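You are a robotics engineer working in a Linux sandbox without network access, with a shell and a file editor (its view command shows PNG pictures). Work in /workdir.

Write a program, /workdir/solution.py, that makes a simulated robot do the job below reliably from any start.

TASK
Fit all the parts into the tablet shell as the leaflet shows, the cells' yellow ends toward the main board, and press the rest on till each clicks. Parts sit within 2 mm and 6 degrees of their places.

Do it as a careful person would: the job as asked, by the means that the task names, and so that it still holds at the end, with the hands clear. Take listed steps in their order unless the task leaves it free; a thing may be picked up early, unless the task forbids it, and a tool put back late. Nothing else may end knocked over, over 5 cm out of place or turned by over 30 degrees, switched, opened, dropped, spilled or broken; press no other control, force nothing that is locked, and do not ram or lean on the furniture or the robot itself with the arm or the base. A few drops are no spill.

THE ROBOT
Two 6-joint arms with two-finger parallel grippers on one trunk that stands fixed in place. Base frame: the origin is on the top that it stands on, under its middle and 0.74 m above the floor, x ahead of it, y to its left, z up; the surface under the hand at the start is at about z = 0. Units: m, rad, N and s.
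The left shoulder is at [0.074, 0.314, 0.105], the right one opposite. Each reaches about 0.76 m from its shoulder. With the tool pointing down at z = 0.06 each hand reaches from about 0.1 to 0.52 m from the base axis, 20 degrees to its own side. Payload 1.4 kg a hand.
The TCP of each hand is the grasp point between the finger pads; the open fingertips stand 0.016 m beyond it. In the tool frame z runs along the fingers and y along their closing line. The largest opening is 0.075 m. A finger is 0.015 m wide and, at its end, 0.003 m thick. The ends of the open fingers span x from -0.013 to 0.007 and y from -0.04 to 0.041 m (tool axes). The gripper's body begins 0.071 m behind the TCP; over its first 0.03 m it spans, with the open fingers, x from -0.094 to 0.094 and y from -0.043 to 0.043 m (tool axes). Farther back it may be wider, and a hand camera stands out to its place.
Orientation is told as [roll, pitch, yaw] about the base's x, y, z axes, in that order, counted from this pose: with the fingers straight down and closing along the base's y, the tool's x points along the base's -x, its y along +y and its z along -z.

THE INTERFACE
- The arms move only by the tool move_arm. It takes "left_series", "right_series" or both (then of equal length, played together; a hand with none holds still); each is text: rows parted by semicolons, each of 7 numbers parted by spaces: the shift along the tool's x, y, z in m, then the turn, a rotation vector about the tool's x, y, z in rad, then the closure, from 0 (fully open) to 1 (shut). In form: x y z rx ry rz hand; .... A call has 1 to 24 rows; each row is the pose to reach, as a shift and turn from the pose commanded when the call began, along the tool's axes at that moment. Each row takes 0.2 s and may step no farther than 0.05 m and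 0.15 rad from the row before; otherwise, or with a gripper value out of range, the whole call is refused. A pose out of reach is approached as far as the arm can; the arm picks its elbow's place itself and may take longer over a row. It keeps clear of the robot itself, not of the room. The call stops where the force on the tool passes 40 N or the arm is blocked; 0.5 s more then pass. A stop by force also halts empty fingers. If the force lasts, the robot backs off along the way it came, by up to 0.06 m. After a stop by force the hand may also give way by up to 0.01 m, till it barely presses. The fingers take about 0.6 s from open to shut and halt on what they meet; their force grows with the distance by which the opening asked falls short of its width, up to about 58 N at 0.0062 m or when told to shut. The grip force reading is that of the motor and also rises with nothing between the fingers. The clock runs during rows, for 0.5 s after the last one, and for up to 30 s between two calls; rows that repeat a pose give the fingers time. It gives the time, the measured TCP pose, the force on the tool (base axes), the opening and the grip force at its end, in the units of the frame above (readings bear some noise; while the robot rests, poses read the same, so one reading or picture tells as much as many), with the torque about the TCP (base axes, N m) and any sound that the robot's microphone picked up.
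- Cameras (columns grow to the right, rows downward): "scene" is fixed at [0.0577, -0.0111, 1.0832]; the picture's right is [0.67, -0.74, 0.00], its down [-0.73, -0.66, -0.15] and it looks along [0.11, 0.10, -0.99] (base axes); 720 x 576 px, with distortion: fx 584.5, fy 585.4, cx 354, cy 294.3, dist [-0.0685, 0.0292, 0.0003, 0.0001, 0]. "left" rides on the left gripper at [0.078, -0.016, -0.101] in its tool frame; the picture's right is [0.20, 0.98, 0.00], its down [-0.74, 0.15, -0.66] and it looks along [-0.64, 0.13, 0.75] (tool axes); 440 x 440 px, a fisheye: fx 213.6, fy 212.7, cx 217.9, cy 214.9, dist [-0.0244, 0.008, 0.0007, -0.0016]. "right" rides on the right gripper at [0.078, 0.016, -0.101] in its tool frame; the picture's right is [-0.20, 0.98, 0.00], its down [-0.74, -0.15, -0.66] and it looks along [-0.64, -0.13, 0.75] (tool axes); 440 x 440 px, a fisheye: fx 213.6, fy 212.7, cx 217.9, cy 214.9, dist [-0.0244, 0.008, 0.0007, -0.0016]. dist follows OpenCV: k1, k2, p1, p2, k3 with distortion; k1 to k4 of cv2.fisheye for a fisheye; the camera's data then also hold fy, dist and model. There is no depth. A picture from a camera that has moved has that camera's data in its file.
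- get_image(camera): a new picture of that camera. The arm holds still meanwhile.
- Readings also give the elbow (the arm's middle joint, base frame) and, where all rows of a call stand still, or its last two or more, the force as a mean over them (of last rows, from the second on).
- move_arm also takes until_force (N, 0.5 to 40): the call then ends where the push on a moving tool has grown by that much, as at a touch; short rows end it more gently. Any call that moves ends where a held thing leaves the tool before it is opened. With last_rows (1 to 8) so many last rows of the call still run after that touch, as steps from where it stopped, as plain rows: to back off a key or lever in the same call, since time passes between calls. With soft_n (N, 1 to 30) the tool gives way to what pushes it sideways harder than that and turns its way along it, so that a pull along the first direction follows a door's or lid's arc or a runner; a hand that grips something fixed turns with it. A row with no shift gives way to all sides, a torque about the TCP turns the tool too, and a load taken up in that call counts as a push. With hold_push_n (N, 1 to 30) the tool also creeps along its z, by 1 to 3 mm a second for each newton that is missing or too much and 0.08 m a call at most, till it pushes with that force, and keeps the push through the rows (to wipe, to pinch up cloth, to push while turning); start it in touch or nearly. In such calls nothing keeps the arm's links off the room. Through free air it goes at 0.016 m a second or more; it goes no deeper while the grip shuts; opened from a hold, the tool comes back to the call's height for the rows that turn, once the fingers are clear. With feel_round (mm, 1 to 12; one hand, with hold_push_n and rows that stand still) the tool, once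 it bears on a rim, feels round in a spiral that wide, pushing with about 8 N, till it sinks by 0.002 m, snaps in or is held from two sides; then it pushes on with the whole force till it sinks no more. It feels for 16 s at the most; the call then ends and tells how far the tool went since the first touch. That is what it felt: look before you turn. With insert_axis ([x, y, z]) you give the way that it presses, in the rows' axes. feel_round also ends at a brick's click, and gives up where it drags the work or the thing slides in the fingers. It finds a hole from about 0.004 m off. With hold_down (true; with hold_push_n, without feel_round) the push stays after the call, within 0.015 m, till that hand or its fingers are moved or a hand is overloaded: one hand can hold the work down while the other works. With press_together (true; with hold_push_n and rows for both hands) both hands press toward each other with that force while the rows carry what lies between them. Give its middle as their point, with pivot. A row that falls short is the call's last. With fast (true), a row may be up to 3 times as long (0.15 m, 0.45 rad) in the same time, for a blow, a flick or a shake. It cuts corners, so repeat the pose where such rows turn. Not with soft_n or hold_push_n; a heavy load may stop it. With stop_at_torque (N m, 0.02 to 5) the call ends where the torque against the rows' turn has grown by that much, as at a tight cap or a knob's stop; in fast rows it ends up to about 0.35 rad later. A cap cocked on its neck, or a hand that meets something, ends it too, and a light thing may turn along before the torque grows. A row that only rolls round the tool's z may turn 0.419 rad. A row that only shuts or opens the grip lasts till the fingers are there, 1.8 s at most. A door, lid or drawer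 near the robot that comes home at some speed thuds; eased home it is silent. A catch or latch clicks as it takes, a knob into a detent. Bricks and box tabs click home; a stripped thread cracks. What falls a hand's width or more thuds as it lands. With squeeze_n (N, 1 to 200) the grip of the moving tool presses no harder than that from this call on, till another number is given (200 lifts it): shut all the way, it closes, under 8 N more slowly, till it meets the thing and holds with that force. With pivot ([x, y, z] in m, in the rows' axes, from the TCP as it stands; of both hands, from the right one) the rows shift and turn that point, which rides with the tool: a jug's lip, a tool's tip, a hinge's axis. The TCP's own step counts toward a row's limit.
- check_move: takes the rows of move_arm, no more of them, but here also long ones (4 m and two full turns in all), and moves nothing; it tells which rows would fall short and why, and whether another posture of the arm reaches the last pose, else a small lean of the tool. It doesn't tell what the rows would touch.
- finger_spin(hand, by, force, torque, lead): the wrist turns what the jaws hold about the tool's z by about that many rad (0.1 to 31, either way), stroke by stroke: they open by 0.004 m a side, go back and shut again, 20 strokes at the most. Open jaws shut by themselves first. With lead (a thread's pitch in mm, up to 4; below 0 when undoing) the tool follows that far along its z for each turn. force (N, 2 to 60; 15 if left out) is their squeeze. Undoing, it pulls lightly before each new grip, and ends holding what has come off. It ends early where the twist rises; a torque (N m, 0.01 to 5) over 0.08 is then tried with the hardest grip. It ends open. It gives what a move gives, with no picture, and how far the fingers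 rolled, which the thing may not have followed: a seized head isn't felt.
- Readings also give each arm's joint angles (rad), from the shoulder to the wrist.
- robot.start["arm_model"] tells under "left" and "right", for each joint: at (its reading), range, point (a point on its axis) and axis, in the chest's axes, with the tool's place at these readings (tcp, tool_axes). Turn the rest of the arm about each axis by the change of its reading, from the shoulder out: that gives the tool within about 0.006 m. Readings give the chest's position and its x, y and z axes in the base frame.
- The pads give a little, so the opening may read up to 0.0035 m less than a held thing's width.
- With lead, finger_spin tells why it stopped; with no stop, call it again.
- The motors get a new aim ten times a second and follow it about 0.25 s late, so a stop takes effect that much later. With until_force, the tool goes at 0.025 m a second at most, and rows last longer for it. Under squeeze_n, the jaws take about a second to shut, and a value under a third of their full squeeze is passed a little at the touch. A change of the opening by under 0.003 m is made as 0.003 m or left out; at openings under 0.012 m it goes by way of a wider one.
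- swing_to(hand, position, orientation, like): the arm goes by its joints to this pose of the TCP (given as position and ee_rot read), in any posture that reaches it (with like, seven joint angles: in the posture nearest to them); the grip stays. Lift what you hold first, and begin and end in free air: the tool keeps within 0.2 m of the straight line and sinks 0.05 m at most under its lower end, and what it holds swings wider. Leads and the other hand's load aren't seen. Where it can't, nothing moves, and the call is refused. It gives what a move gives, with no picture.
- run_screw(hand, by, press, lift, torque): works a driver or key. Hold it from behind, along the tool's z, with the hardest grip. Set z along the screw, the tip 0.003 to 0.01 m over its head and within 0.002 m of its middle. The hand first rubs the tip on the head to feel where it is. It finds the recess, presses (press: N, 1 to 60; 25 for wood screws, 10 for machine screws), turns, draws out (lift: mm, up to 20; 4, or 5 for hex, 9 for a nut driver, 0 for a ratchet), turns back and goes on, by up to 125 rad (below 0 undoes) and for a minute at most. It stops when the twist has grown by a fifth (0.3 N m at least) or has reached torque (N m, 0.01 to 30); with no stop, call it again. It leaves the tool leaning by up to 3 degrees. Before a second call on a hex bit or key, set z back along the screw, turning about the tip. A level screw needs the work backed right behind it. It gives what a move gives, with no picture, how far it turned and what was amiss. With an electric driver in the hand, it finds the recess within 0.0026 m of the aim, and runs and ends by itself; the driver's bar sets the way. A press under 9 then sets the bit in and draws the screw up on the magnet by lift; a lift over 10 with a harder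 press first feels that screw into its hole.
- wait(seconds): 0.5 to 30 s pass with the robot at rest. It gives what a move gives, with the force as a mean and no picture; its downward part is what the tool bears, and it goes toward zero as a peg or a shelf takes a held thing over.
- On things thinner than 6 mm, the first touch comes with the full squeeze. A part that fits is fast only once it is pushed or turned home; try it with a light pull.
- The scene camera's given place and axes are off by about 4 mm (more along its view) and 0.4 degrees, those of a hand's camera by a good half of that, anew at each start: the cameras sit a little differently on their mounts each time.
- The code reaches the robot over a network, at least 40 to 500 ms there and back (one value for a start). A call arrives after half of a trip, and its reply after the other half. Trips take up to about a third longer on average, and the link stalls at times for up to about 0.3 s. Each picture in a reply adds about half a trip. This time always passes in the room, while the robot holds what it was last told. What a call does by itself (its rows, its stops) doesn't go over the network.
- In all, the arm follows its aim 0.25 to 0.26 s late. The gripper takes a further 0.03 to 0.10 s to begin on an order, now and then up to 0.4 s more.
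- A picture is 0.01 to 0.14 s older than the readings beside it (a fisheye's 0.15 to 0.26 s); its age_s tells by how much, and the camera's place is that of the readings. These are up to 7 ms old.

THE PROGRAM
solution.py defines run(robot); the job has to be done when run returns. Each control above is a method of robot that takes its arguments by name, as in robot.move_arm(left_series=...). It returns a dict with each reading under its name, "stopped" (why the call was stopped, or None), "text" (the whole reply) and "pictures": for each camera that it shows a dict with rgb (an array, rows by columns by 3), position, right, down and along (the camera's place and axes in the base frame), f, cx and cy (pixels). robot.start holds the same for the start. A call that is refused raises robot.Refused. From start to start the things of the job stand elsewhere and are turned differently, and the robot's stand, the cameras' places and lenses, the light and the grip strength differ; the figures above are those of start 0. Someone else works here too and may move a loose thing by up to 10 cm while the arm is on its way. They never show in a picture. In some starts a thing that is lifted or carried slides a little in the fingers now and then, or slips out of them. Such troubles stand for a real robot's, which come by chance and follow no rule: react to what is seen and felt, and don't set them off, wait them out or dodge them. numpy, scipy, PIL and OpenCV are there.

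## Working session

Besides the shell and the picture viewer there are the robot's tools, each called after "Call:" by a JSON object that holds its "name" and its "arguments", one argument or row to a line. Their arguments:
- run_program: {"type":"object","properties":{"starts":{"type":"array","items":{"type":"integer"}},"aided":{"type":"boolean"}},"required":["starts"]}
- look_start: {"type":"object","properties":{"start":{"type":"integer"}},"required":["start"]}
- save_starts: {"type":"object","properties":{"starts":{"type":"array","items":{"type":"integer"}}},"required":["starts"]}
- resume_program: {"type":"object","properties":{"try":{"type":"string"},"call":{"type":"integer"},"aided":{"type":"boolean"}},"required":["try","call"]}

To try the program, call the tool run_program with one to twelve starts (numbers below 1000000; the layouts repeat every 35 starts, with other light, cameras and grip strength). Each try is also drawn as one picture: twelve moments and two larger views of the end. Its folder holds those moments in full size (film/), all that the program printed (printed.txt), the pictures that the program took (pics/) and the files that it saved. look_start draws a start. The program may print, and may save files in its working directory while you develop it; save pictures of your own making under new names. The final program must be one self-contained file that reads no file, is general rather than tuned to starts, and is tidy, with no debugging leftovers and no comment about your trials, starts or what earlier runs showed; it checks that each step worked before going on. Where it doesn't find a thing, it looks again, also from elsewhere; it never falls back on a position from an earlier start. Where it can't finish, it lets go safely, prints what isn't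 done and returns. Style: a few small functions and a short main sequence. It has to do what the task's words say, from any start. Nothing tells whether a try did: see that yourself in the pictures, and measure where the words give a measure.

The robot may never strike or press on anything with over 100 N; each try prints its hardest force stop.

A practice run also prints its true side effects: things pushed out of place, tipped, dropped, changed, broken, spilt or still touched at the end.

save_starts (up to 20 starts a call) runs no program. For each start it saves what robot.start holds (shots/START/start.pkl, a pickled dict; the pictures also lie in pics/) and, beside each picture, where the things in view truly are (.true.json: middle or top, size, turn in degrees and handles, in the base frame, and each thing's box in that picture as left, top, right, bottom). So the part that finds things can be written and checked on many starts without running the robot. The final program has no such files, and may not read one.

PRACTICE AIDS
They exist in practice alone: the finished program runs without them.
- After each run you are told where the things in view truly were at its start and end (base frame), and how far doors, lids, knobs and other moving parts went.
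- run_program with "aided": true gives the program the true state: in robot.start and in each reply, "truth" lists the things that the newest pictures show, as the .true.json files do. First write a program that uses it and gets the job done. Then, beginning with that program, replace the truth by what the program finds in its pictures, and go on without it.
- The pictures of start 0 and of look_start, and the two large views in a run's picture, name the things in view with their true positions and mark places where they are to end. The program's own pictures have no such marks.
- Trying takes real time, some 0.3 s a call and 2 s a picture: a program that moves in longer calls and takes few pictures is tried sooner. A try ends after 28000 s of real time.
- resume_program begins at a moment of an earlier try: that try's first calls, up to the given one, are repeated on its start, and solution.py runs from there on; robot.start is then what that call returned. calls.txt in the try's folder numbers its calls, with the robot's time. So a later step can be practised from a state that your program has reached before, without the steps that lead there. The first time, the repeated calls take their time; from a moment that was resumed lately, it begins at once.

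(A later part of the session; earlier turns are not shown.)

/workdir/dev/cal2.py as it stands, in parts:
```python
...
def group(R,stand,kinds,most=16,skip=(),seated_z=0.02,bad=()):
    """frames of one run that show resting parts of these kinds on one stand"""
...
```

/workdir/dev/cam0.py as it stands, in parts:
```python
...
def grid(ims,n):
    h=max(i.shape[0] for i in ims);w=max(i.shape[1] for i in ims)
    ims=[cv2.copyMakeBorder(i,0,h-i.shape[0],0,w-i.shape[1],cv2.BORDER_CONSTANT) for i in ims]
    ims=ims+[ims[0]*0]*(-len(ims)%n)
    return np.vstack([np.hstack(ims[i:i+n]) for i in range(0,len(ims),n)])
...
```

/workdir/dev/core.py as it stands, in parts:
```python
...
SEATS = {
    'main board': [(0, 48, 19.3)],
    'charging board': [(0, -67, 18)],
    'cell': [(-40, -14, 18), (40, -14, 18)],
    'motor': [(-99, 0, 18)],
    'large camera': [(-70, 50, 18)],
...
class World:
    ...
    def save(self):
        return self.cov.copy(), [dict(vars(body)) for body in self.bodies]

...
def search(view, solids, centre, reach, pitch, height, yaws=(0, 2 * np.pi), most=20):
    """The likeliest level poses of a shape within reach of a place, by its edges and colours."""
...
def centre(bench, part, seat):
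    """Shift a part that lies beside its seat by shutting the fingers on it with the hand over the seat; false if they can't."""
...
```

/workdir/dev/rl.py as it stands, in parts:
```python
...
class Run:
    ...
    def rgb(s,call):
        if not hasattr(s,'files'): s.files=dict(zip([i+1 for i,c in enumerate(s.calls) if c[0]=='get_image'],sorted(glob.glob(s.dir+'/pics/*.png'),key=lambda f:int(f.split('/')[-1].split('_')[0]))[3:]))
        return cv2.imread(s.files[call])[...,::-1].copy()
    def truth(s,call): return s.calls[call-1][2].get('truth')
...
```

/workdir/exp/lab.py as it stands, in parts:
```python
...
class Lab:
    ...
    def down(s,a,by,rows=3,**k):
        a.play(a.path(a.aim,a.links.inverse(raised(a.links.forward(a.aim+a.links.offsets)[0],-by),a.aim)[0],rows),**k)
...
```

Call:
{"name": "run_program", "arguments": {
  "starts": [266,274,281,282,283,284],
  "aided": true
}}

```text
start 266: the program ran to its end; ended at 1107 s after 812 calls; force stops 0; side effects: none; picture: runs/028_start266/film.png
truly, at the start (base frame, m): battery cell middle [0.115, 0.059, 0.002], turned 11.0 degrees; battery cell middle [0.392, 0.266, 0.01], turned 165.0 degrees; main board middle [0.302, -0.389, 0.015], turned -75.0 degrees; short ribbon middle [0.21, -0.396, 0.013], turned -115.0 degrees; short ribbon middle [0.191, -0.436, 0.013], turned -115.0 degrees; speaker box middle [0.299, 0.239, 0.015], turned -87.0 degrees; speaker box middle [0.301, 0.195, 0.015], turned -87.0 degrees; speaker box middle [0.303, 0.151, 0.015], turned -87.0 degrees; speaker box middle [0.305, 0.107, 0.015], turned -87.0 degrees; large camera middle [0.232, 0.17, 0.015], turned -87.0 degrees; small camera middle [0.235, 0.12, 0.015], turned -87.0 degrees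; vibration motor middle [0.229, 0.22, 0.014], turned -87.0 degrees; charging board middle [0.238, -0.336, 0.014], turned 65.0 degrees; long ribbon middle [0.311, -0.497, 0.013], turned -115.0 degrees; long shield can middle [0.277, -0.414, 0.013], turned -115.0 degrees; short shield can middle [0.303, -0.359, 0.013], turned -115.0 degrees
truly, at the end (base frame, m): battery cell middle [0.301, -0.15, 0.02], turned -90.0 degrees; battery cell middle [0.301, -0.07, 0.02], turned -90.0 degrees; main board middle [0.363, -0.11, 0.021], turned -90.0 degrees; short ribbon middle [0.341, -0.07, 0.024], turned -88.0 degrees; speaker box middle [0.363, -0.209, 0.021], turned -90.0 degrees; speaker box middle [0.363, -0.011, 0.021], turned -90.0 degrees; speaker box middle [0.267, -0.209, 0.021], turned -91.0 degrees; speaker box middle [0.267, -0.011, 0.021], turned -90.0 degrees; large camera middle [0.365, -0.04, 0.021], turned -90.0 degrees; small camera middle [0.365, -0.18, 0.02], turned -89.0 degrees; vibration motor middle [0.315, -0.011, 0.02], turned -89.0 degrees; charging board middle [0.248, -0.11, 0.02], turned -90.0 degrees; long ribbon middle [0.302, -0.11, 0.024], turned -86.0 degrees; copper heat spreader middle [0.369, -0.107, 0.024], turned -90.0 degrees

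start 274: the program ran to its end; ended at 1575 s after 1107 calls; force stops 0; side effects: none; picture: runs/028_start274/film.png
truly, at the start (base frame, m): battery cell middle [0.462, 0.245, 0.009], turned 96.0 degrees; battery cell middle [0.283, 0.326, 0.006], turned 77.0 degrees; main board middle [0.259, -0.454, 0.013], turned -175.0 degrees; speaker box middle [0.328, 0.216, 0.015], turned -88.0 degrees; speaker box middle [0.33, 0.172, 0.015], turned -88.0 degrees; speaker box middle [0.331, 0.128, 0.015], turned -88.0 degrees; speaker box middle [0.332, 0.084, 0.015], turned -88.0 degrees; large camera middle [0.26, 0.148, 0.015], turned -88.0 degrees; small camera middle [0.262, 0.098, 0.015], turned -88.0 degrees; vibration motor middle [0.259, 0.198, 0.014], turned -88.0 degrees; charging board middle [0.21, -0.312, 0.014], turned 75.0 degrees; long ribbon middle [0.311, -0.458, 0.014], turned -105.0 degrees; long shield can middle [0.262, -0.38, 0.013], turned -105.0 degrees; short shield can middle [0.278, -0.322, 0.013], turned -105.0 degrees; copper heat spreader middle [0.318, -0.364, 0.013], turned -105.0 degrees; blue plug middle [0.417, 0.334, 0.004], turned -90.0 degrees
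truly, at the end (base frame, m): battery cell middle [0.301, -0.07, 0.02], turned -90.0 degrees; battery cell middle [0.301, -0.15, 0.02], turned -90.0 degrees; main board middle [0.363, -0.11, 0.021], turned -90.0 degrees; short ribbon middle [0.192, -0.375, 0.013], turned -105.0 degrees; short ribbon middle [0.18, -0.417, 0.013], turned -105.0 degrees; speaker box middle [0.363, -0.209, 0.021], turned -90.0 degrees; speaker box middle [0.267, -0.209, 0.021], turned -90.0 degrees; speaker box middle [0.267, -0.011, 0.021], turned -90.0 degrees; speaker box middle [0.363, -0.011, 0.021], turned -90.0 degrees; large camera middle [0.365, -0.04, 0.021], turned -90.0 degrees; small camera middle [0.365, -0.18, 0.02], turned -91.0 degrees; vibration motor middle [0.315, -0.011, 0.02], turned -90.0 degrees; charging board middle [0.248, -0.11, 0.02], turned -90.0 degrees; long ribbon middle [0.307, -0.466, 0.006], turned -106.0 degrees; long shield can middle [0.369, -0.086, 0.023], turned -90.0 degrees; short shield can middle [0.369, -0.132, 0.023], turned -89.0 degrees
Stopped, as the long ribbon does not stay in its seat. Not fitted: spreader, short ribbon, short ribbon, long ribbon

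start 281: the program ran to its end; ended at 1075 s after 787 calls; force stops 0; side effects: none; picture: runs/028_start281/film.png
truly, at the start (base frame, m): battery cell middle [0.285, 0.42, 0.006], turned -137.0 degrees; battery cell middle [0.139, -0.042, 0.002], turned 135.0 degrees; main board middle [0.17, -0.222, 0.002], turned -104.0 degrees; short ribbon middle [0.262, -0.29, 0.013], turned -88.0 degrees; short ribbon middle [0.264, -0.334, 0.013], turned -88.0 degrees; speaker box middle [0.32, 0.311, 0.015], turned -90.0 degrees; speaker box middle [0.32, 0.267, 0.015], turned -90.0 degrees; speaker box middle [0.32, 0.223, 0.015], turned -90.0 degrees; speaker box middle [0.32, 0.179, 0.015], turned -90.0 degrees; large camera middle [0.25, 0.245, 0.015], turned -90.0 degrees; small camera middle [0.25, 0.195, 0.015], turned -90.0 degrees; vibration motor middle [0.25, 0.295, 0.014], turned -90.0 degrees; charging board middle [0.259, -0.224, 0.014], turned 92.0 degrees; long ribbon middle [0.399, -0.332, 0.013], turned -88.0 degrees; long shield can middle [0.329, -0.274, 0.013], turned -88.0 degrees; short shield can middle [0.327, -0.214, 0.013], turned -88.0 degrees
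truly, at the end (base frame, m): battery cell middle [0.301, 0.03, 0.02], turned -90.0 degrees; battery cell middle [0.301, -0.05, 0.02], turned -90.0 degrees; main board middle [0.363, -0.01, 0.021], turned -90.0 degrees; short ribbon middle [0.34, -0.05, 0.024], turned -89.0 degrees; short ribbon middle [0.34, 0.03, 0.024], turned -90.0 degrees; speaker box middle [0.267, -0.109, 0.021], turned -90.0 degrees; speaker box middle [0.363, -0.109, 0.021], turned -90.0 degrees; speaker box middle [0.363, 0.089, 0.021], turned -90.0 degrees; speaker box middle [0.267, 0.089, 0.021], turned -90.0 degrees; large camera middle [0.365, 0.06, 0.021], turned -90.0 degrees; small camera middle [0.365, -0.08, 0.02], turned -89.0 degrees; vibration motor middle [0.315, 0.089, 0.02], turned -90.0 degrees; charging board middle [0.248, -0.01, 0.02], turned -90.0 degrees; long ribbon middle [0.302, -0.01, 0.024], turned -90.0 degrees; long shield can middle [0.369, 0.014, 0.023], turned -90.0 degrees; short shield can middle [0.369, -0.032, 0.023], turned -90.0 degrees

start 282: the program ran to its end; ended at 686 s after 507 calls; force stops 0; side effects: none; picture: runs/028_start282/film.png
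truly, at the start (base frame, m): battery cell middle [0.534, 0.239, 0.002], turned -27.0 degrees; battery cell middle [0.167, -0.095, 0.002], turned 63.0 degrees; main board middle [0.166, -0.223, 0.002], turned -139.0 degrees; short ribbon middle [0.221, -0.433, 0.013], turned -87.0 degrees; short ribbon middle [0.223, -0.477, 0.013], turned -87.0 degrees; speaker box middle [0.256, 0.247, 0.015], turned -101.0 degrees; speaker box middle [0.248, 0.204, 0.015], turned -101.0 degrees; speaker box middle [0.239, 0.161, 0.015], turned -101.0 degrees; speaker box middle [0.231, 0.118, 0.015], turned -101.0 degrees; large camera middle [0.175, 0.196, 0.015], turned -101.0 degrees; small camera middle [0.165, 0.147, 0.015], turned -101.0 degrees; vibration motor middle [0.184, 0.245, 0.014], turned -101.0 degrees; charging board middle [0.218, -0.367, 0.014], turned 93.0 degrees; long ribbon middle [0.358, -0.475, 0.013], turned -87.0 degrees; long shield can middle [0.288, -0.417, 0.013], turned -87.0 degrees; short shield can middle [0.285, -0.357, 0.013], turned -87.0 degrees
truly, at the end (base frame, m): battery cell middle [0.301, -0.15, 0.02], turned -90.0 degrees; battery cell middle [0.301, -0.07, 0.02], turned -90.0 degrees; main board middle [0.363, -0.11, 0.021], turned -90.0 degrees; short ribbon middle [0.221, -0.433, 0.013], turned -87.0 degrees; short ribbon middle [0.223, -0.477, 0.013], turned -87.0 degrees; speaker box middle [0.256, 0.247, 0.015], turned -101.0 degrees; speaker box middle [0.248, 0.204, 0.015], turned -101.0 degrees; speaker box middle [0.239, 0.161, 0.015], turned -101.0 degrees; speaker box middle [0.231, 0.118, 0.015], turned -101.0 degrees; large camera middle [0.365, -0.04, 0.021], turned -90.0 degrees; small camera middle [0.37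, -0.137, 0.024], turned 73.0 degrees; vibration motor middle [0.315, -0.011, 0.02], turned -93.0 degrees; charging board middle [0.248, -0.11, 0.02], turned -90.0 degrees; long ribbon middle [0.358, -0.475, 0.013], turned -87.0 degrees; long shield can middle [0.288, -0.417, 0.013], turned -87.0 degrees; short shield can middle [0.285, -0.357, 0.013], turned -87.0 degrees
Stopped, as the small camera is out of reach. Not fitted: speaker, speaker, speaker, speaker, small camera, spreader, long can, short can, short ribbon, short ribbon, long ribbon

start 283: the program ran to its end; ended at 999 s after 914 calls; force stops 0; side effects: none; picture: runs/028_start283/film.png
truly, at the start (base frame, m): battery cell middle [0.507, 0.432, 0.002], turned 119.0 degrees; battery cell middle [0.098, 0.112, 0.002], turned 153.0 degrees; main board middle [0.431, 0.08, 0.005], turned -51.0 degrees; short ribbon middle [0.212, -0.185, 0.013], turned -94.0 degrees; short ribbon middle [0.209, -0.229, 0.013], turned -94.0 degrees; speaker box middle [0.282, 0.421, 0.015], turned -95.0 degrees; speaker box middle [0.278, 0.377, 0.015], turned -95.0 degrees; speaker box middle [0.275, 0.333, 0.015], turned -95.0 degrees; speaker box middle [0.271, 0.289, 0.015], turned -95.0 degrees; large camera middle [0.207, 0.361, 0.015], turned -95.0 degrees; small camera middle [0.203, 0.311, 0.015], turned -95.0 degrees; vibration motor middle [0.211, 0.411, 0.014], turned -95.0 degrees; charging board middle [0.216, -0.12, 0.014], turned 86.0 degrees; long ribbon middle [0.343, -0.242, 0.013], turned -94.0 degrees; long shield can middle [0.28, -0.177, 0.013], turned -94.0 degrees; short shield can middle [0.284, -0.117, 0.013], turned -94.0 degrees
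truly, at the end (base frame, m): battery cell middle [0.301, 0.13, 0.02], turned -90.0 degrees; battery cell middle [0.301, 0.05, 0.02], turned -90.0 degrees; main board middle [0.363, 0.09, 0.021], turned -90.0 degrees; short ribbon middle [0.34, 0.05, 0.024], turned -92.0 degrees; short ribbon middle [0.34, 0.13, 0.024], turned -90.0 degrees; speaker box middle [0.363, -0.009, 0.021], turned -91.0 degrees; speaker box middle [0.267, -0.009, 0.021], turned -90.0 degrees; speaker box middle [0.363, 0.189, 0.021], turned -90.0 degrees; speaker box middle [0.267, 0.189, 0.021], turned -90.0 degrees; large camera middle [0.365, 0.16, 0.021], turned -89.0 degrees; small camera middle [0.365, 0.02, 0.02], turned -93.0 degrees; vibration motor middle [0.315, 0.189, 0.02], turned -83.0 degrees; charging board middle [0.248, 0.09, 0.02], turned -90.0 degrees; long ribbon middle [0.302, 0.09, 0.024], turned -90.0 degrees; long shield can middle [0.369, 0.114, 0.023], turned -89.0 degrees; short shield can middle [0.369, 0.068, 0.023], turned -90.0 degrees

start 284: the program ran to its end; ended at 1065 s after 894 calls; force stops 0; side effects: none; picture: runs/028_start284/film.png
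truly, at the start (base frame, m): battery cell middle [0.423, 0.354, 0.01], turned -35.0 degrees; battery cell middle [0.065, 0.138, 0.002], turned -68.0 degrees; main board middle [0.15, -0.373, 0.002], turned -76.0 degrees; short ribbon middle [0.224, -0.283, 0.013], turned -97.0 degrees; short ribbon middle [0.219, -0.327, 0.013], turned -97.0 degrees; speaker box middle [0.327, 0.317, 0.015], turned -84.0 degrees; speaker box middle [0.331, 0.273, 0.015], turned -84.0 degrees; speaker box middle [0.335, 0.229, 0.015], turned -84.0 degrees; speaker box middle [0.34, 0.185, 0.015], turned -84.0 degrees; large camera middle [0.263, 0.244, 0.015], turned -84.0 degrees; small camera middle [0.268, 0.194, 0.015], turned -84.0 degrees; vibration motor middle [0.258, 0.294, 0.014], turned -84.0 degrees; charging board middle [0.232, -0.218, 0.014], turned 83.0 degrees; long ribbon middle [0.352, -0.348, 0.013], turned -97.0 degrees; long shield can middle [0.293, -0.279, 0.013], turned -97.0 degrees; short shield can middle [0.301, -0.219, 0.013], turned -97.0 degrees
truly, at the end (base frame, m): battery cell middle [0.301, -0.05, 0.02], turned -90.0 degrees; battery cell middle [0.301, 0.03, 0.02], turned -90.0 degrees; main board middle [0.363, -0.01, 0.021], turned -90.0 degrees; short ribbon middle [0.34, 0.03, 0.024], turned -89.0 degrees; short ribbon middle [0.341, -0.05, 0.024], turned -90.0 degrees; speaker box middle [0.267, -0.109, 0.021], turned -90.0 degrees; speaker box middle [0.363, -0.109, 0.021], turned -90.0 degrees; speaker box middle [0.363, 0.089, 0.021], turned -90.0 degrees; speaker box middle [0.267, 0.089, 0.021], turned -90.0 degrees; large camera middle [0.365, 0.06, 0.021], turned -90.0 degrees; small camera middle [0.365, -0.08, 0.02],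 turned -91.0 degrees; vibration motor middle [0.315, 0.089, 0.02], turned -90.0 degrees; charging board middle [0.248, -0.01, 0.02], turned -90.0 degrees; long ribbon middle [0.302, -0.01, 0.024], turned -90.0 degrees; copper heat spreader middle [0.369, -0.007, 0.024], turned -90.0 degrees
```

```bash
cd /workdir
python3 ls.py 28 | cut -c1-900
```

```text
266 | 7:mabo | 46:chbo | 94:ce | 124:ce | 155:mo | 193:laca | 235:smca R2 cdsspppP+ | 313:sp | 352:sp | 392:sp R4~ | 414:sp R5 f R4 cdspP+ | 472:sp L5 cd | 496:sp | 533:loca R2 R1 cdssP+ | 604:shca R2 cdsP+ | 655:lori | 689:shri | 730:shri | 771:sp R2 cdP+ END812
274 | 22:mabo | 67:chbo R6 cd | 91:chbo | 132:ce L4 | 162:ce | 190:mo | 227:laca L2 c~dppppspP+ | 296:smca R2 cdssppP+ | 371:sp | 419:sp | 452:sp L5 cd~ppP !reach+ | 497:sp L4 cd | 518:sp | 553:loca | 588:shca R2 f | 601:shca R2 c | 616:shca R3 R7 R17 R8 c | 643:shca R5 c | 660:shca R6 c | 677:shca R9 c | 694:shca R9 c | 709:shca R10 c | 727:shca R12 c | 742:shca R12 c | 759:shca R11 c | 775:shca R13 c | 793:shca R14 R19 | 805:shca R21 f | 824:shca | 861:lori R1 R5 c | 888:lori R19 c | 905:lori R21 c | 920:lori R21 c | 935:lori R20 c | 950:lori R21 c | 965:lori R21 c | 982:lori R22 c | 997:lori R22 f R23 c | 1018:lori R23 c | 1033:lori R23 c | 1050:lori R24 c | 1065:lori R24 c | 1081:lori R25 c | 1097:lori R25 END1107
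281 | 22:mabo R3~ | 35:mabo R4 !chk R5 c !left | 51:mabo R5 cdpP+ | 96:chbo | 137:ce | 169:ce L2 c f movedd+ | 212:mo | 251:laca | 294:smca | 336:sp | 379:sp | 416:sp | 468:sp L4 cdppppsppP+ | 555:loca | 594:shca | 631:lori | 668:shri | 707:shri | 750:sp R2 cdP+ END787
282 | 7:mabo R5 cdpP+ | 48:chbo | 89:ce R2 c !left LOST | 108:ce | 131:ce L6 cd+ | 186:mo L5 cdpP+ | 226:laca | 276:smca R2 cdssssspppp | 406:smca R17 f | 474:smca L8 !chk R10 !chk R12 !chk R12 !chk R13 !chk R13 !chk R13 !chk L14 !chk R15 !chk R14 !chk R14 !chk R14 !chk R15 !chk R16 !chk R16 !chk R16 !chk R17 !chk R19 !chk R21 !chk END507
283 | 15:mabo L3 ctdpP+ | 53:chbo | 87:ce | 121:ce | 149:mo L1 cdppppsppppsP+ | 256:laca | 295:smca L5 !chk L5 !chk L6 c~~~d | 346:smca L1 cdsppppsppppsP+ | 465:sp | 499:sp | 544:sp | 581:sp | 625:loca L4~ c~dP+ | 665:shca L3 cdspP+ | 727:lori | 767:shri | 810:shri R6 c~dpP+ | 854:sp R4 cd~pppp !reach+ END914
284 | 31:mabo R6 cdpP !pop+ | 68:chbo | 104:ce R2 !reach | 113:ce R2 !chk R2 !reach | 122:ce R2 !chk R2 !chk R3~ !reach | 134:ce R3 !chk R3 !chk R3 !chk R3 !chk R3 !chk | 176:ce L3 | 205:mo | 239:laca | 276:smca L3 cdsP+ | 337:sp | 373:sp | 412:sp | 447:sp L4 cd~pppp !reachs~ppppspppp !reachs | 577:sp | 617:loca | 650:shca | 685:lori | 720:shri | 753:shri | 790:sp R2 cd | 825:sp L3 c !left | 843:sp L8 cdP+ END894
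```

```bash
cd /workdir && cat lg.py | head -20; python3 lg.py 28 274 588 645 | cut -c1-200 | head -50
```

```text
import sys,re,glob
# lg.py RUN START [from call] [to call] [v]
f=glob.glob('/workdir/runs/%03d_start%s/log.txt'%(int(sys.argv[1]),sys.argv[2]))[0]
a,b=(int(sys.argv[3]),int(sys.argv[4])) if len(sys.argv)>4 else (0,99999); v='v' in sys.argv
n=0; out=''; pend=''
for l in open(f):
    w=l.split()
    if not w or 'head pan' in l and "', '" not in l: continue
    if w[0]=='.':
        if w[1]=='track': pend+='|T%s'%w[3][1:] if w[3]!='0.00' else ''
        else: pend+='|%s %s*%s'%(''.join(x[:2] for x in w[2].split('_')),w[3].lstrip('0'),w[5].lstrip('0'))+('' if w[6]=='1.00' else '*'+w[6].lstrip('0'))
        continue
    if w[0].isdigit(): n=int(w[0]); l=w[0]+' '+' '.join(w[2:])
    l=re.sub(r'np\.float64','',l); l=re.sub(r'(\d\.\d)\d+(?=[ \]])',r'\1',l) if 'closed' not in l and 'release' not in l else re.sub(r'(\d\.\d{4})\d+',r'\1',l); l=l.replace('[ ','[').replace(' ]',']')
    if a<=n<=b: print((l[:260]+('  '+pend[-70:] if v else '')).rstrip())
    pend=''
588 DONE long can [-0.1 -0.0 0.0 0.0 0.1 0.0]
588 PART short can 0
588 plan 2.2 right lean 0.0 (0, 2, np.False_) False [22. 54. 21.9]
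601 settled [27.7 20.7]
601 found short can score 0.8 [366.0 -196.2 23.6] -176.45381751778612
601 lies [67.3 -11.3 2.1 -1.4 -35.1 -1526.8]
601 PART short can 1
601 plan 2.6 right lean 0.0 (0, 2, np.False_) True [22. 54. 21.9]
608 miss [-0.6 -0.4 -2.2 -0.1 -2.2 17.2] 0.28
610 miss [-0.7 -0.9 -1.4 2. -8.8 7.9] 0.21
612 closed 0.0 [-0.73 0.97 3.45 2. 8.89 -7.94] plan z -0.2 [1.3 -0.3 4.9]
616 lies [66.2 -10.2 1.8 -5.0 -33.4 -1560.7]
616 PART short can 2
616 plan 3.2 right lean -0.1 (1, 0, np.False_) True [22. 54. 21.9]
620 shifted [-4.0 11.2 -0.6 -51.0 13.5 17.4]
620 plan 7.5 right lean 0.0 (1, 0, np.False_) True [22. 54. 21.9]
624 plan 17.4 right lean -0.1 (1, 0, np.False_) True [22. 54. 21.9]
628 shifted [-6.6 -0.9 2.5 -48.3 70.8 -115.9]
628 plan 8.3 right lean -0.2 (1, 0, np.False_) True [22. 54. 21.9]
635 miss [0.2 -0.1 -0.5 15.5 -14.4 3.5] 0.31
637 miss [-0.1 -0.7 0.8 18.7 -8.1 2.0] 0.37
639 closed 0.0 [0.69 -0.2 1.15 8.14 -17.95 -5.71] plan z 1.3 [-1.6 -2.4 6.1]
643 lies [76.7 0.8 2.5 -125.2 249.5 -1667.9]
643 PART short can 3
643 plan 5.4 right lean -0.2 (1, 0, np.False_) True [22. 54. 21.9]
```

```bash
cd /workdir && python3 lg.py 28 274 861 925 | cut -c1-200 | head -40
```

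```text
861 DONE short can [0.0 -0.0 0.0 0.0 -0.0 0.3]
861 PART long ribbon 0
861 plan 1.8 right lean 0.0 (0, 0, np.False_) False [0. -13.3 22.9]
865 shifted [10.7 -1.2 -2.2 -45.3 77.8 -3.7]
865 plan 5.2 right lean 0.0 (3, 0, np.False_) True [0. -13.3 22.9]
872 miss [0.8 0.8 -1.3 -18.2 18.8 1.9] 0.62
874 miss [1.9 0.0 -2.5 -11.1 10.4 1.8] 0.65
876 miss [2.0 0.0 -2.7 -1.9 3.6 0.9] 0.69
878 miss [2.2 0.1 -3.0 -2.0 5.8 0.8] 0.69
880 miss [2.3 0.1 -3.2 0.2 6.9 0.5] 0.73
882 miss [2.4 0.1 -3.5 1.1 6.8 0.6] 0.73
884 closed 0.0 [-0.26 -2.51 5.18 -6.86 -1.14 -0.68] plan z -0.3 [0.8 -0.4 7.5]
888 lies [357.2 7.3 -17.3 0.1 57.1 -279.1]
888 PART long ribbon 1
888 plan 19.6 right lean 0.0 (0, 0, np.False_) True [0. -13.3 22.9]
895 miss [-0.3 0.3 4.2 3.5 7.7 2.3] 0.61
897 miss [-0.0 -0.1 2.0 -3.1 4.4 6.5] 0.58
899 miss [-0.6 -0.7 1.0 -1.4 -1.3 1.9] 0.55
901 closed 0.0007 [0.57 0.7 0.91 1.39 1.48 -1.96] plan z 6.0 [1.1 0.1 10.1]
905 lies [357.5 7.3 -18.4 26.8 63.8 -269.4]
905 PART long ribbon 2
905 plan 21.3 right lean 0.0 (2, 0, np.False_) True [0. -13.3 22.9]
912 miss [-0.3 0.7 1.7 -0.0 3.7 -9.1] 0.50
914 miss [-0.8 1.1 1.4 -8.0 0.8 -6.] 0.66
916 closed 0.0 [-1.21 0.9 0.52 -0.81 8.03 6.] plan z 6.6 [2. -0.3 13.7]
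920 lies [357.3 7.2 -18.6 31.4 58.1 -284.8]
920 PART long ribbon 3
920 plan 21.7 right lean 0.1 (4, 0, np.False_) True [0. -13.3 22.9]
```

```bash
cd /workdir/dev && rm -f ../v/a.png; python3 - <<'E'
from rl import *
R=Run(28,274)
gi=[i+1 for i,c in enumerate(R.calls) if c[0]=='get_image']
print([c for c in gi if 588<c<604], [c for c in gi if 860<c<900])
for c in [g for g in gi if 588<g<604]+[865,899]:
    print(c,[(t['name'][:12],t['centre'],t['yaw'],t['tilt']) for t in R.truth(c) if t['name'] in('short shield can','long ribbon')])
ims=[]
for c in [592,601,865,899]:
    c=max(g for g in gi if g<=c)
    im=R.rgb(c); ims.append(cv2.resize(im[70:310,90:350],None,None,1.8,1.8,cv2.INTER_CUBIC))
save('a',grid(ims,2))
E
python3 ../lg.py 28 274 588 601 v | cut -c1-200; grep -A14 "^ 588 .*plan" ../runs/028_start274/log.txt | cut -c1-100
```

```text
[592, 595, 598, 601] [861, 865, 869, 872, 874, 876, 878, 880, 882, 892, 895, 897, 899]
592 [('long ribbon', [0.309, -0.467, 0.006], -106.0, 0), ('short shield', [0.278, -0.322, 0.013], -105.0, 0)]
595 [('long ribbon', [0.309, -0.467, 0.006], -106.0, 0), ('short shield', [0.278, -0.322, 0.013], -105.0, 0)]
598 [('long ribbon', [0.309, -0.467, 0.006], -106.0, 0), ('short shield', [0.278, -0.322, 0.013], -105.0, 0)]
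601 [('long ribbon', [0.309, -0.467, 0.006], -106.0, 0), ('short shield', [0.278, -0.322, 0.013], -105.0, 0)]
865 [('long ribbon', [0.309, -0.467, 0.006], -106.0, 0), ('short shield', [0.369, -0.132, 0.023], -89.0, 0)]
899 [('long ribbon', [0.309, -0.467, 0.006], -106.0, 0), ('short shield', [0.369, -0.132, 0.023], -89.0, 0)]
588 DONE long can [-0.1 -0.0 0.0 0.0 0.1 0.0]  |T.99|loca .73*1.00*.84
588 PART short can 0
588 plan 2.2 right lean 0.0 (0, 2, np.False_) False [22. 54. 21.9]
601 settled [27.7 20.7]  7*.96*.00|shca .39*.95*.55|shca .31*.80|shca .47*.98*.00|shca .82*1.00
601 found short can score 0.8 [366.0 -196.2 23.6] -176.45381751778612
601 lies [67.3 -11.3 2.1 -1.4 -35.1 -1526.8]
601 PART short can 1
601 plan 2.6 right lean 0.0 (0, 2, np.False_) True [22. 54. 21.9]
 588  877   plan 2.2 right lean 0.00 (0, 2, np.False_) False [22.  54.  21.9]
            . track right_tray 0.80 183
            . match short_can 0.15 40 1.00 1.00 287 -321
            . match short_can 0.11 44 1.00 1.00 286 -327
            . match short_can 0.09 42 1.00 1.00 286 -327
            . match short_can 0.12 23 0.00 0.00 259 -276
            . match short_can 0.04 24 0.00 0.00 258 -274
            . match short_can 0.09 21 0.00 0.00 260 -272
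            . match short_can 0.08 25 1.00 0.00 316 -311
            . match short_can 0.24 20 0.00 0.00 261 -276
            . track shell 0.75 316
            . match short_can 0.26 22 1.00 0.00 366 -418
            . match short_can 0.26 22 1.00 0.00 369 -417
            . match short_can 0.48 20 0.38 0.07 249 -215
            . match short_can 0.47 44 1.00 0.30 275 -381
```

View /workdir/v/a.png

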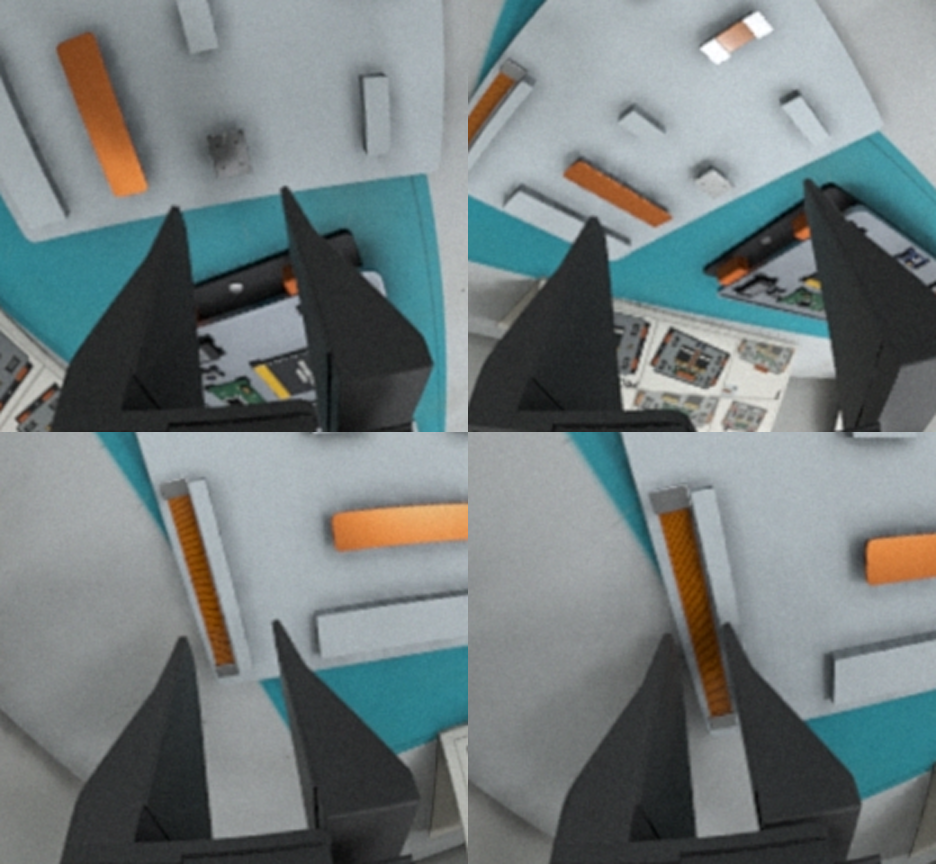

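```bash
cd /workdir && python3 lg.py 28 282 296 480 | grep -v " miss \| press " | cut -c1-170 | head -48; grep -m3 "check_move" <(tail -60 runs/028_start282/log.txt) | cut -c1-260; grep "match short_can" runs/028_start274/log.txt | sed -n '20,34p'
```

```text
297 in hand [-0.09 0.07 2.73 -0.65 1.85 14.15] release 0.0052 0.51
301 drop [0.4 -0.2 5.9 -0.5 2.9 0.3]
304 lies [0.9 -1.4 0.4 2.4 3.9 1.6]
305 centre [0.9 -1.4 0.] right (0, 0, np.False_) True
324 squeezed 0.0 [1.1 -0.8 0.5 -0.5 7.4 5.5]
328 centred [-2.3 -0.1 0.9 -24.6 -16.2 22.8]
329 centre [-2.3 -0.1 0.] right (1, 0, np.False_) True
340 squeezed 0.0 [0.0 0.6 2.7 -0.9 -6.3 -5.0]
344 centred [-0.4 -2.5 0.7 -6.5 -6.2 10.4]
345 centre [-0.4 -2.5 0.] right (0, 2, np.False_) True
356 squeezed 0.0 [-2.2 -0.0 2.7 6.5 -5.6 0.5]
360 centred [2.2 -0.3 0.1 -17.7 58.6 5.5]
361 centre [2.2 -0.3 0.] right (1, 0, np.False_) True
370 squeezed 0.0 [-0.0 0.2 3.3 0.7 -0.5 -3.8]
374 centred [-0.5 -1.4 -2.2 -35.3 50.9 -8.6]
375 centre [-0.5 -1.4 -0.] right (0, 2, np.False_) True
384 squeezed 0.0 [-0.2 0.1 2.8 2.0 2.2 -1.9]
388 centred [0.0 0.5 -4.2 -47.3 62.0 -7.2]
392 laid [0.1 0.4 -4.3 -52.4 77.4 -7.2]
406 PART small camera 1
406 plan 17.8 right lean -0.1 (0, 0, np.False_) True [70. 50. 18.]
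474 settled [2.6 0.4]
474 found small camera score 0.5 [92.7 -293.9 -0.0] -72.09150144563878
474 lies [114.9 -272.4 -17.9 1.7 -3.4 309.6]
474 PART small camera 2
474 plan 8.8 left lean -0.4 (0, 0, np.False_) False [70. 50. 18.]
478 ! check_move ['left hand would fall short: row 7, 8 (row 7: the arm would meet the other arm; short by 0.0 m and 0.0 rad; no clear posture reaches the last pose from 
478 plan 10.8 right lean 0.0 (1, 0, np.False_) False [70. 50. 18.]
 478  642    ! check_move ['left hand would fall short: row 7, 8 (row 7: the arm would meet the other arm; short by 0.063 m and 0.087 rad; no clear posture reaches the last pose from here)']
 482  652    ! check_move ["right hand would fall short: row 3, 4, 5 (row 3: the arm would meet the robot's body; short by 0.02 m and 0.035 rad; no clear posture reaches the last pose from here)"]
 483  652    ! check_move ["right hand would fall short: row 3, 4, 5 (row 3: the arm would meet the robot's body; short by 0.024 m and 0.035 rad; no clear posture reaches the last pose from here)"]
            . match short_can 0.47 18 1.00 0.70 288 -321
            . match short_can 0.73 10 1.00 1.00 371 -201
            . match short_can 0.47 16 0.96 0.00 368 -418
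            . match short_can 0.39 17 0.95 0.55 366 -415
            . match short_can 0.31 12 0.80 1.00 250 -179
            . match short_can 0.47 14 0.98 0.00 379 -379
            . match short_can 0.82 10 1.00 1.00 366 -196
            . match short_can 0.41 36 1.00 0.96 367 -195
            . match short_can 0.17 22 0.79 0.00 390 -184
            . match short_can 0.40 44 1.00 0.54 323 -146
            . match short_can 0.42 44 0.96 0.00 322 -168
            . match short_can 0.44 44 1.00 0.00 325 -165
            . match short_can 0.28 46 1.00 0.93 367 -195
            . match short_can 0.21 47 1.00 1.00 367 -195
            . match short_can 0.40 34 1.00 0.93 367 -198
```

```bash
cd /workdir/dev && rm -f ../v/a.png; python3 - <<'E'
from rl import *
R=Run(28,282)
gi=[i+1 for i,c in enumerate(R.calls) if c[0]=='get_image']
last=None
for c in range(292,330):
    n,k,r=R.calls[c-1]
    t=[(t['centre'],t['yaw'],t['tilt']) for t in r.get('truth',[]) if t['name']=='small camera']
    print(c,n[:4],{a:b for a,b in k.items() if a in('hold_push_n','squeeze_n')},r.get('right_position'),r.get('right_grip_width'),t if n=='get_image' else '')
ims=[]
for c in [301,304,308,320]:
    c=max(g for g in gi if g<=c)
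    im=R.rgb(c); ims.append(cv2.resize(im[130:260,150:290],None,None,2.5,2.5,cv2.INTER_CUBIC))
save('a',grid(ims,4))
E
```

```text
292 get_ {} None None [([0.165, 0.147, 0.015], -101.0, 0)]
293 move {'squeeze_n': 18} [0.1649, 0.1449, 0.0328] 0.01 
294 get_ {} None None [([0.165, 0.146, 0.015], -101.0, 0)]
295 move {} [0.1657, 0.1439, 0.0651] 0.01 
296 move {} [0.3661, -0.1809, 0.068] 0.01 
297 get_ {} None None [([0.365, -0.18, 0.057], -91.0, 1)]
298 move {} [0.3647, -0.1799, 0.0429] 0.01 
299 get_ {} None None [([0.364, -0.18, 0.031], -91.0, 0)]
300 move {} [0.3648, -0.1806, 0.038] 0.01 
301 get_ {} None None [([0.364, -0.181, 0.026], -91.0, 1)]
302 move {'squeeze_n': 18} [0.364, -0.1802, 0.0376] 0.023 
303 move {} [0.3647, -0.1805, 0.057] 0.023 
304 get_ {} None None [([0.362, -0.181, 0.022], -91.0, 6)]
305 chec {} None None 
306 move {} [0.3619, -0.1774, 0.062] 0.02 
307 get_ {} None None [([0.362, -0.181, 0.022], -91.0, 6)]
308 move {'squeeze_n': 18} [0.3618, -0.1774, 0.0619] 0.02 
309 move {} [0.3633, -0.1779, 0.0466] 0.02 
310 get_ {} None None [([0.362, -0.181, 0.022], -91.0, 6)]
311 move {} [0.3627, -0.1762, 0.0466] 0.02 
312 get_ {} None None [([0.362, -0.181, 0.022], -91.0, 6)]
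313 move {} [0.3622, -0.1749, 0.0398] 0.02 
314 get_ {} None None [([0.362, -0.181, 0.022], -91.0, 6)]
315 move {} [0.3623, -0.1756, 0.0396] 0.02 
316 get_ {} None None [([0.362, -0.181, 0.022], -91.0, 6)]
317 move {} [0.3608, -0.1767, 0.0371] 0.02 
318 get_ {} None None [([0.362, -0.181, 0.022], -91.0, 6)]
319 move {} [0.3609, -0.1768, 0.0383] 0.02 
320 get_ {} None None [([0.362, -0.181, 0.022], -91.0, 6)]
321 move {} [0.3628, -0.1775, 0.0391] 0.02 
322 get_ {} None None [([0.362, -0.181, 0.022], -91.0, 6)]
323 move {'hold_push_n': 4} [0.3658, -0.1764, 0.0362] 0.02 
324 move {'squeeze_n': 10} [0.3612, -0.1763, 0.0362] 0.0 
325 move {'squeeze_n': 18} [0.3666, -0.176, 0.0363] 0.019 
326 move {} [0.3636, -0.1772, 0.069] 0.019 
327 swin {} [0.3643, -0.1766, 0.0691] 0.019 
328 get_ {} None None [([0.37, -0.137, 0.024], 73.0, 180)]
329 chec {} None None 
```

View /workdir/v/a.png

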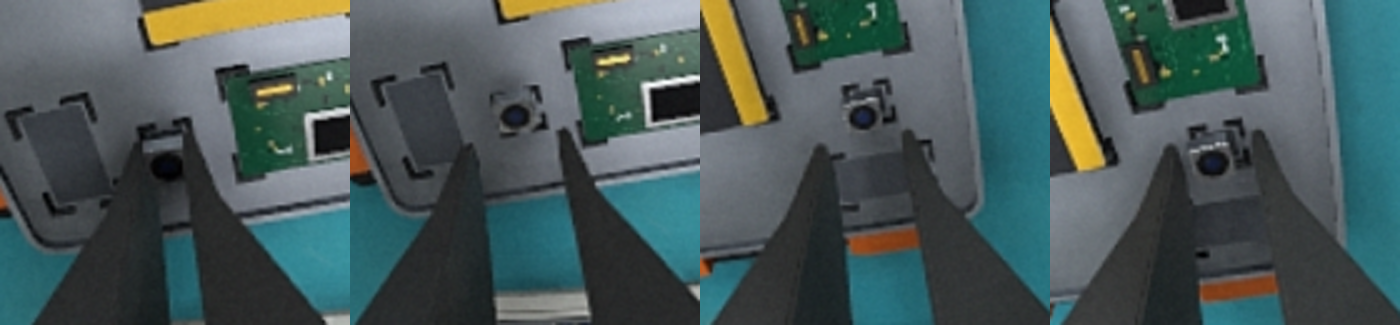

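```bash
cd /workdir && cat > dev/t80.py <<'E'
import glob,re,sys,numpy as np,collections
D=collections.defaultdict(list)
vec=lambda l:np.array([float(x) for x in re.search(r'\[(.*?)\]',l).group(1).split()])
for r in sys.argv[1:]:
  for f in sorted(glob.glob('/workdir/runs/%03d_start*/log.txt'%int(r))):
    s=f.split('start')[1].split('/')[0]
    if s in('217','221'): continue
    cur=None
    for l in open(f):
        w=l.split()
        if len(w)<3 or not w[0].isdigit(): continue
        k=w[2]
        if k=='PART': cur={'n':' '.join(w[3:-1]),'s':s,'a':int(w[-1]),'ev':''}
        elif cur is None: continue
        elif k=='in': cur['hz']=vec(l)[2]
        elif k=='plan': cur['seat']=float(l.split()[-1].strip(']') or l.split()[-2])>1; cur['sh']='True [' in l
        elif k=='drop' and 'False' not in l: cur['drop']=vec(l)
        elif k=='lies' and 'drop' in cur and cur['seat'] and cur['a']<3: cur['lies']=vec(l); D[cur['n']].append(cur)
        elif k=='press': cur['ev']+='P' if 'snap' in l else 'p'
        elif k=='centre': cur['ev']+='s'
for n,L in D.items():
    print(n,' '.join('%s%.0f/%.1f/%.1f%s'%('*' if c['sh'] else '',c.get('hz',0),c['drop'][2],np.hypot(*c['lies'][:2]),'' if 's' not in c['ev'] else 'S' if c['ev'][0]=='s' else 'F') for c in L))
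E
python3 dev/t80.py 26 28 | cut -c1-600
```

```text
main board *6/2.4/0.3 *0/3.5/0.3 *0/2.1/0.2 *7/8.4/0.3 *2/3.2/0.1 *2/2.2/0.3 *-0/2.5/0.3 *1/3.1/0.2 *1/3.5/0.4
charging board *1/2.7/0.4 *1/3.7/0.3 *-0/3.1/0.2 0/7.7/0.3 *1/3.3/0.1 1/9.3/0.5 1/9.2/0.3 *1/2.8/0.2 *1/2.9/0.2
cell 2/2.1/0.4 -1/2.8/0.2 2/3.6/0.4 0/4.2/0.2 -1/3.0/0.1 -0/3.2/0.3 1/2.9/0.4 -1/3.1/0.1 1/2.7/0.2 2/3.3/0.5 0/2.5/0.2 -1/2.0/0.4 0/2.9/0.3 1/2.5/0.2 -1/3.7/0.3 1/4.2/0.4 -1/2.4/0.3
motor -0/3.3/0.3 2/5.0/0.1 1/2.5/0.3F 2/5.4/0.2 0/4.1/0.2 -2/2.6/0.2 1/2.1/0.1 1/3.1/0.1F 1/2.7/0.3
large camera 0/3.0/0.4 0/2.6/0.3 1/3.0/0.2 1/3.7/0.2 -1/4.0/0.2F -0/3.1/0.1 0/2.9/0.3 1/3.8/0.1 1/4.4/0.3
small camera 1/3.5/0.1 1/3.2/0.5 1/2.4/0.4 -1/3.0/1.5S -2/3.1/1.6S 2/3.7/0.2 3/6.0/1.7S 1/3.8/1.8S 1/4.1/1.2S
speaker 1/2.9/0.4 0/2.7/0.3 0/4.4/0.5 2/3.6/0.5 -0/3.5/0.3 1/3.7/0.4F 2/2.7/0.6 -0/3.0/0.2 2/4.2/0.3 2/3.3/0.7 1/2.7/0.6 1/3.0/0.7 0/2.8/0.4 0/3.3/0.3 -1/3.8/1.2S 1/2.7/0.3 0/2.0/0.5 2/4.4/0.4 2/4.3/0.5 -0/2.5/0.5 1/3.8/0.4 -0/2.7/0.4 -0/3.9/0.9 1/2.1/0.6F 1/3.6/0.6 0/3.2/0.5 1/3.8/0.5 2/3.2/0.8 0/2.9/0.3 1/3.0/0.5 2/4.2/0.7 1/4.3/0.7F 0/2.1/0.4
long can -0/5.2/0.2 0/5.1/0.2 1/6.0/0.5 2/6.7/1.8S 1/6.4/0.1 0/5.2/0.3 1/6.8/0.5 -0/2.8/0.4
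short can 2/5.7/0.5 1/5.6/0.2 0/4.8/0.2 1/5.0/2.5S 0/4.6/0.7 -1/2.6/1.7S -0/2.9/0.3
long ribbon 1/3.8/0.6 2/3.1/0.6 -0/4.2/0.8 1/2.2/0.8 2/4.0/0.9 0/2.1/0.8 -2/4.1/0.7
short ribbon 2/7.4/0.4 0/3.9/0.2 1/4.0/0.5 -1/3.2/0.1 *1/2.5/0.2 1/5.6/0.4 2/6.1/0.4 -0/3.2/0.5 -1/3.5/0.3 2/5.2/0.4 1/7.6/0.5 0/3.8/0.7 1/6.4/0.1 1/4.6/0.5 3/7.3/0.3
spreader 1/2.2/0.5F -0/2.7/0.8 2/3.5/0.8F *2/4.2/0.6F *-0/3.3/0.5F 1/4.3/0.5 1/5.2/0.3 1/5.6/0.3 2/3.9/5.8 *5/7.5/0.3
```

```bash
cd /workdir/dev && cat > t81.py <<'E'
from rl import *
import sys,re
# t81.py truthname ourname runs.. : truth offsets (shell axes) before and after the drop
vec=lambda l:np.array([float(x) for x in re.search(r'\[(.*?)\]',l).group(1).split()])
tn,on=sys.argv[1:3]
for r in sys.argv[3:]:
  for f in sorted(glob.glob('/workdir/runs/%03d_start*/log.txt'%int(r))):
    s=f.split('start')[1].split('/')[0]
    if s in('217','221'): continue
    R=Run(int(r),s); mb=[t['centre'] for c in R.calls if isinstance(c[2],dict) for t in c[2].get('truth',[]) if t['name']=='charging board']
    if not mb: continue
    o=np.array(mb[-1][:2])+[.067,0]; cur=None
    def tr(c):
        T=[t for t in R.truth(c) or [] if t['name']==tn]
        out=[(min([np.array([-(t['centre'][1]-o[1]),t['centre'][0]-o[0]])*1e3-x[:2] for x in SEATS[on]],key=norm).round(0).tolist(),t['centre'][2],t['yaw'],t['tilt']) for t in T]
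        return min(out,key=lambda a:norm(a[0])) if out else None
    for l in open(f):
        w=l.split()
        if len(w)<3 or not w[0].isdigit(): continue
        if w[2]=='PART': cur=' '.join(w[3:-1]); d=None
        if cur!=on: continue
        if w[2]=='plan': pl=w[4][0]+' '+w[6]+' '+''.join(w[7:9])
        if w[2]=='clasp': cl=vec(l)[[0,1,5]].round(1)
        if w[2]=='drop' and 'False' not in l: d=(int(w[0]),vec(l))
        if w[2]=='lies' and d and norm(d[1][:2])<5: print(r,s,d[0],pl,cl,'est',d[1][[0,1]].round(1),'true',tr(d[0]),'-> est',vec(l)[:2].round(1),tr(d[0]+3))
E
python3 t81.py "small camera" "small camera" 26 28;python3 t81.py "short shield can" "short can" 28
```

```text
26 210 307 l -0.10 (0,0, [-0.5 -0.5 -7.4] est [-0.  -0.5] true ([-0.0, -0.0], 0.024, -89.0, 1) -> est [0.1 0. ] ([-0.0, -0.0], 0.022, -88.0, 0)
26 226 268 r 0.00 (0,2, [-1.   0.   0.9] est [-0.3 -0.1] true ([0.0, -0.0], 0.024, -90.0, 0) -> est [-0.4  0.4] ([0.0, -0.0], 0.022, -90.0, 0)
26 254 300 l -0.30 (0,0, [ 0.9  0.  -0.9] est [-0.4 -0.5] true ([0.0, -0.0], 0.023, -90.0, 1) -> est [-0.1 -0.4] ([0.0, -0.0], 0.022, -90.0, 0)
28 266 258 r -0.10 (0,2, [-2.3 -0.7  9.7] est [0.4 0.1] true ([1.0, 1.0], 0.025, -91.0, 0) -> est [1.2 0.9] ([3.0, 1.0], 0.022, -91.0, 6)
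28 274 323 r -0.10 (0,2, [-1.8  1.  -0.3] est [-0.1 -0.1] true ([1.0, -1.0], 0.026, -90.0, 0) -> est [ 0.2 -1.6] ([2.0, -2.0], 0.023, -90.0, 9)
28 281 316 l -0.20 (1,0, [-0.   0.5 -6. ] est [-0.3 -0.6] true ([0.0, -1.0], 0.024, -89.0, 0) -> est [0.1 0.2] ([0.0, -0.0], 0.022, -89.0, 0)
28 282 301 r 0.00 (1,0, [-0.1  0.  13.9] est [ 0.4 -0.2] true ([1.0, -1.0], 0.026, -91.0, 1) -> est [ 1.  -1.4] ([1.0, -3.0], 0.022, -91.0, 6)
28 283 378 l 0.00 (0,0, [-1.   2.3  2.8] est [0.1 0.2] true ([1.0, -2.0], 0.024, -90.0, 2) -> est [-0.1 -1.8] ([-0.0, -2.0], 0.021, -91.0, 14)
28 284 302 l -0.20 (0,0, [ 1.5  0.  -6.9] est [ 0.4 -0.1] true ([1.0, -0.0], 0.024, -90.0, 0) -> est [ 1.2 -0.3] ([3.0, -0.0], 0.022, -90.0, 16)
28 266 626 r 0.00 (0,2, [  0.4   1.6 -11.3] est [ 0.1 -0.4] true ([0.0, -2.0], 0.028, -89.0, 2) -> est [ 0.3 -2.5] ([1.0, -3.0], 0.024, -89.0, 0)
28 274 848 r 0.00 (0,0, [-0.6  0.1  0.9] est [-0.3 -0.2] true ([0.0, -0.0], 0.026, -90.0, 1) -> est [-0.2  0. ] ([0.0, -0.0], 0.024, -90.0, 0)
28 281 618 r 0.00 (0,2, [0.3 0.1 0.5] est [ 0.2 -0.3] true ([0.0, -0.0], 0.027, -90.0, 1) -> est [-0.5 -0.4] ([0.0, -0.0], 0.024, -90.0, 0)
28 283 693 l -0.10 (1,0, [1.1 1.  4.1] est [-0.4  0.2] true ([-2.0, -1.0], 0.026, -90.0, 2) -> est [-1.7 -0.2] ([-2.0, -1.0], 0.024, -90.0, 0)
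28 284 672 r 0.00 (0,2, [-2.7 -0.1 -0.8] est [ 0.4 -0.4] true ([0.0, -0.0], 0.025, -90.0, 2) -> est [-0.2 -0.3] ([0.0, -0.0], 0.024, -90.0, 0)
```

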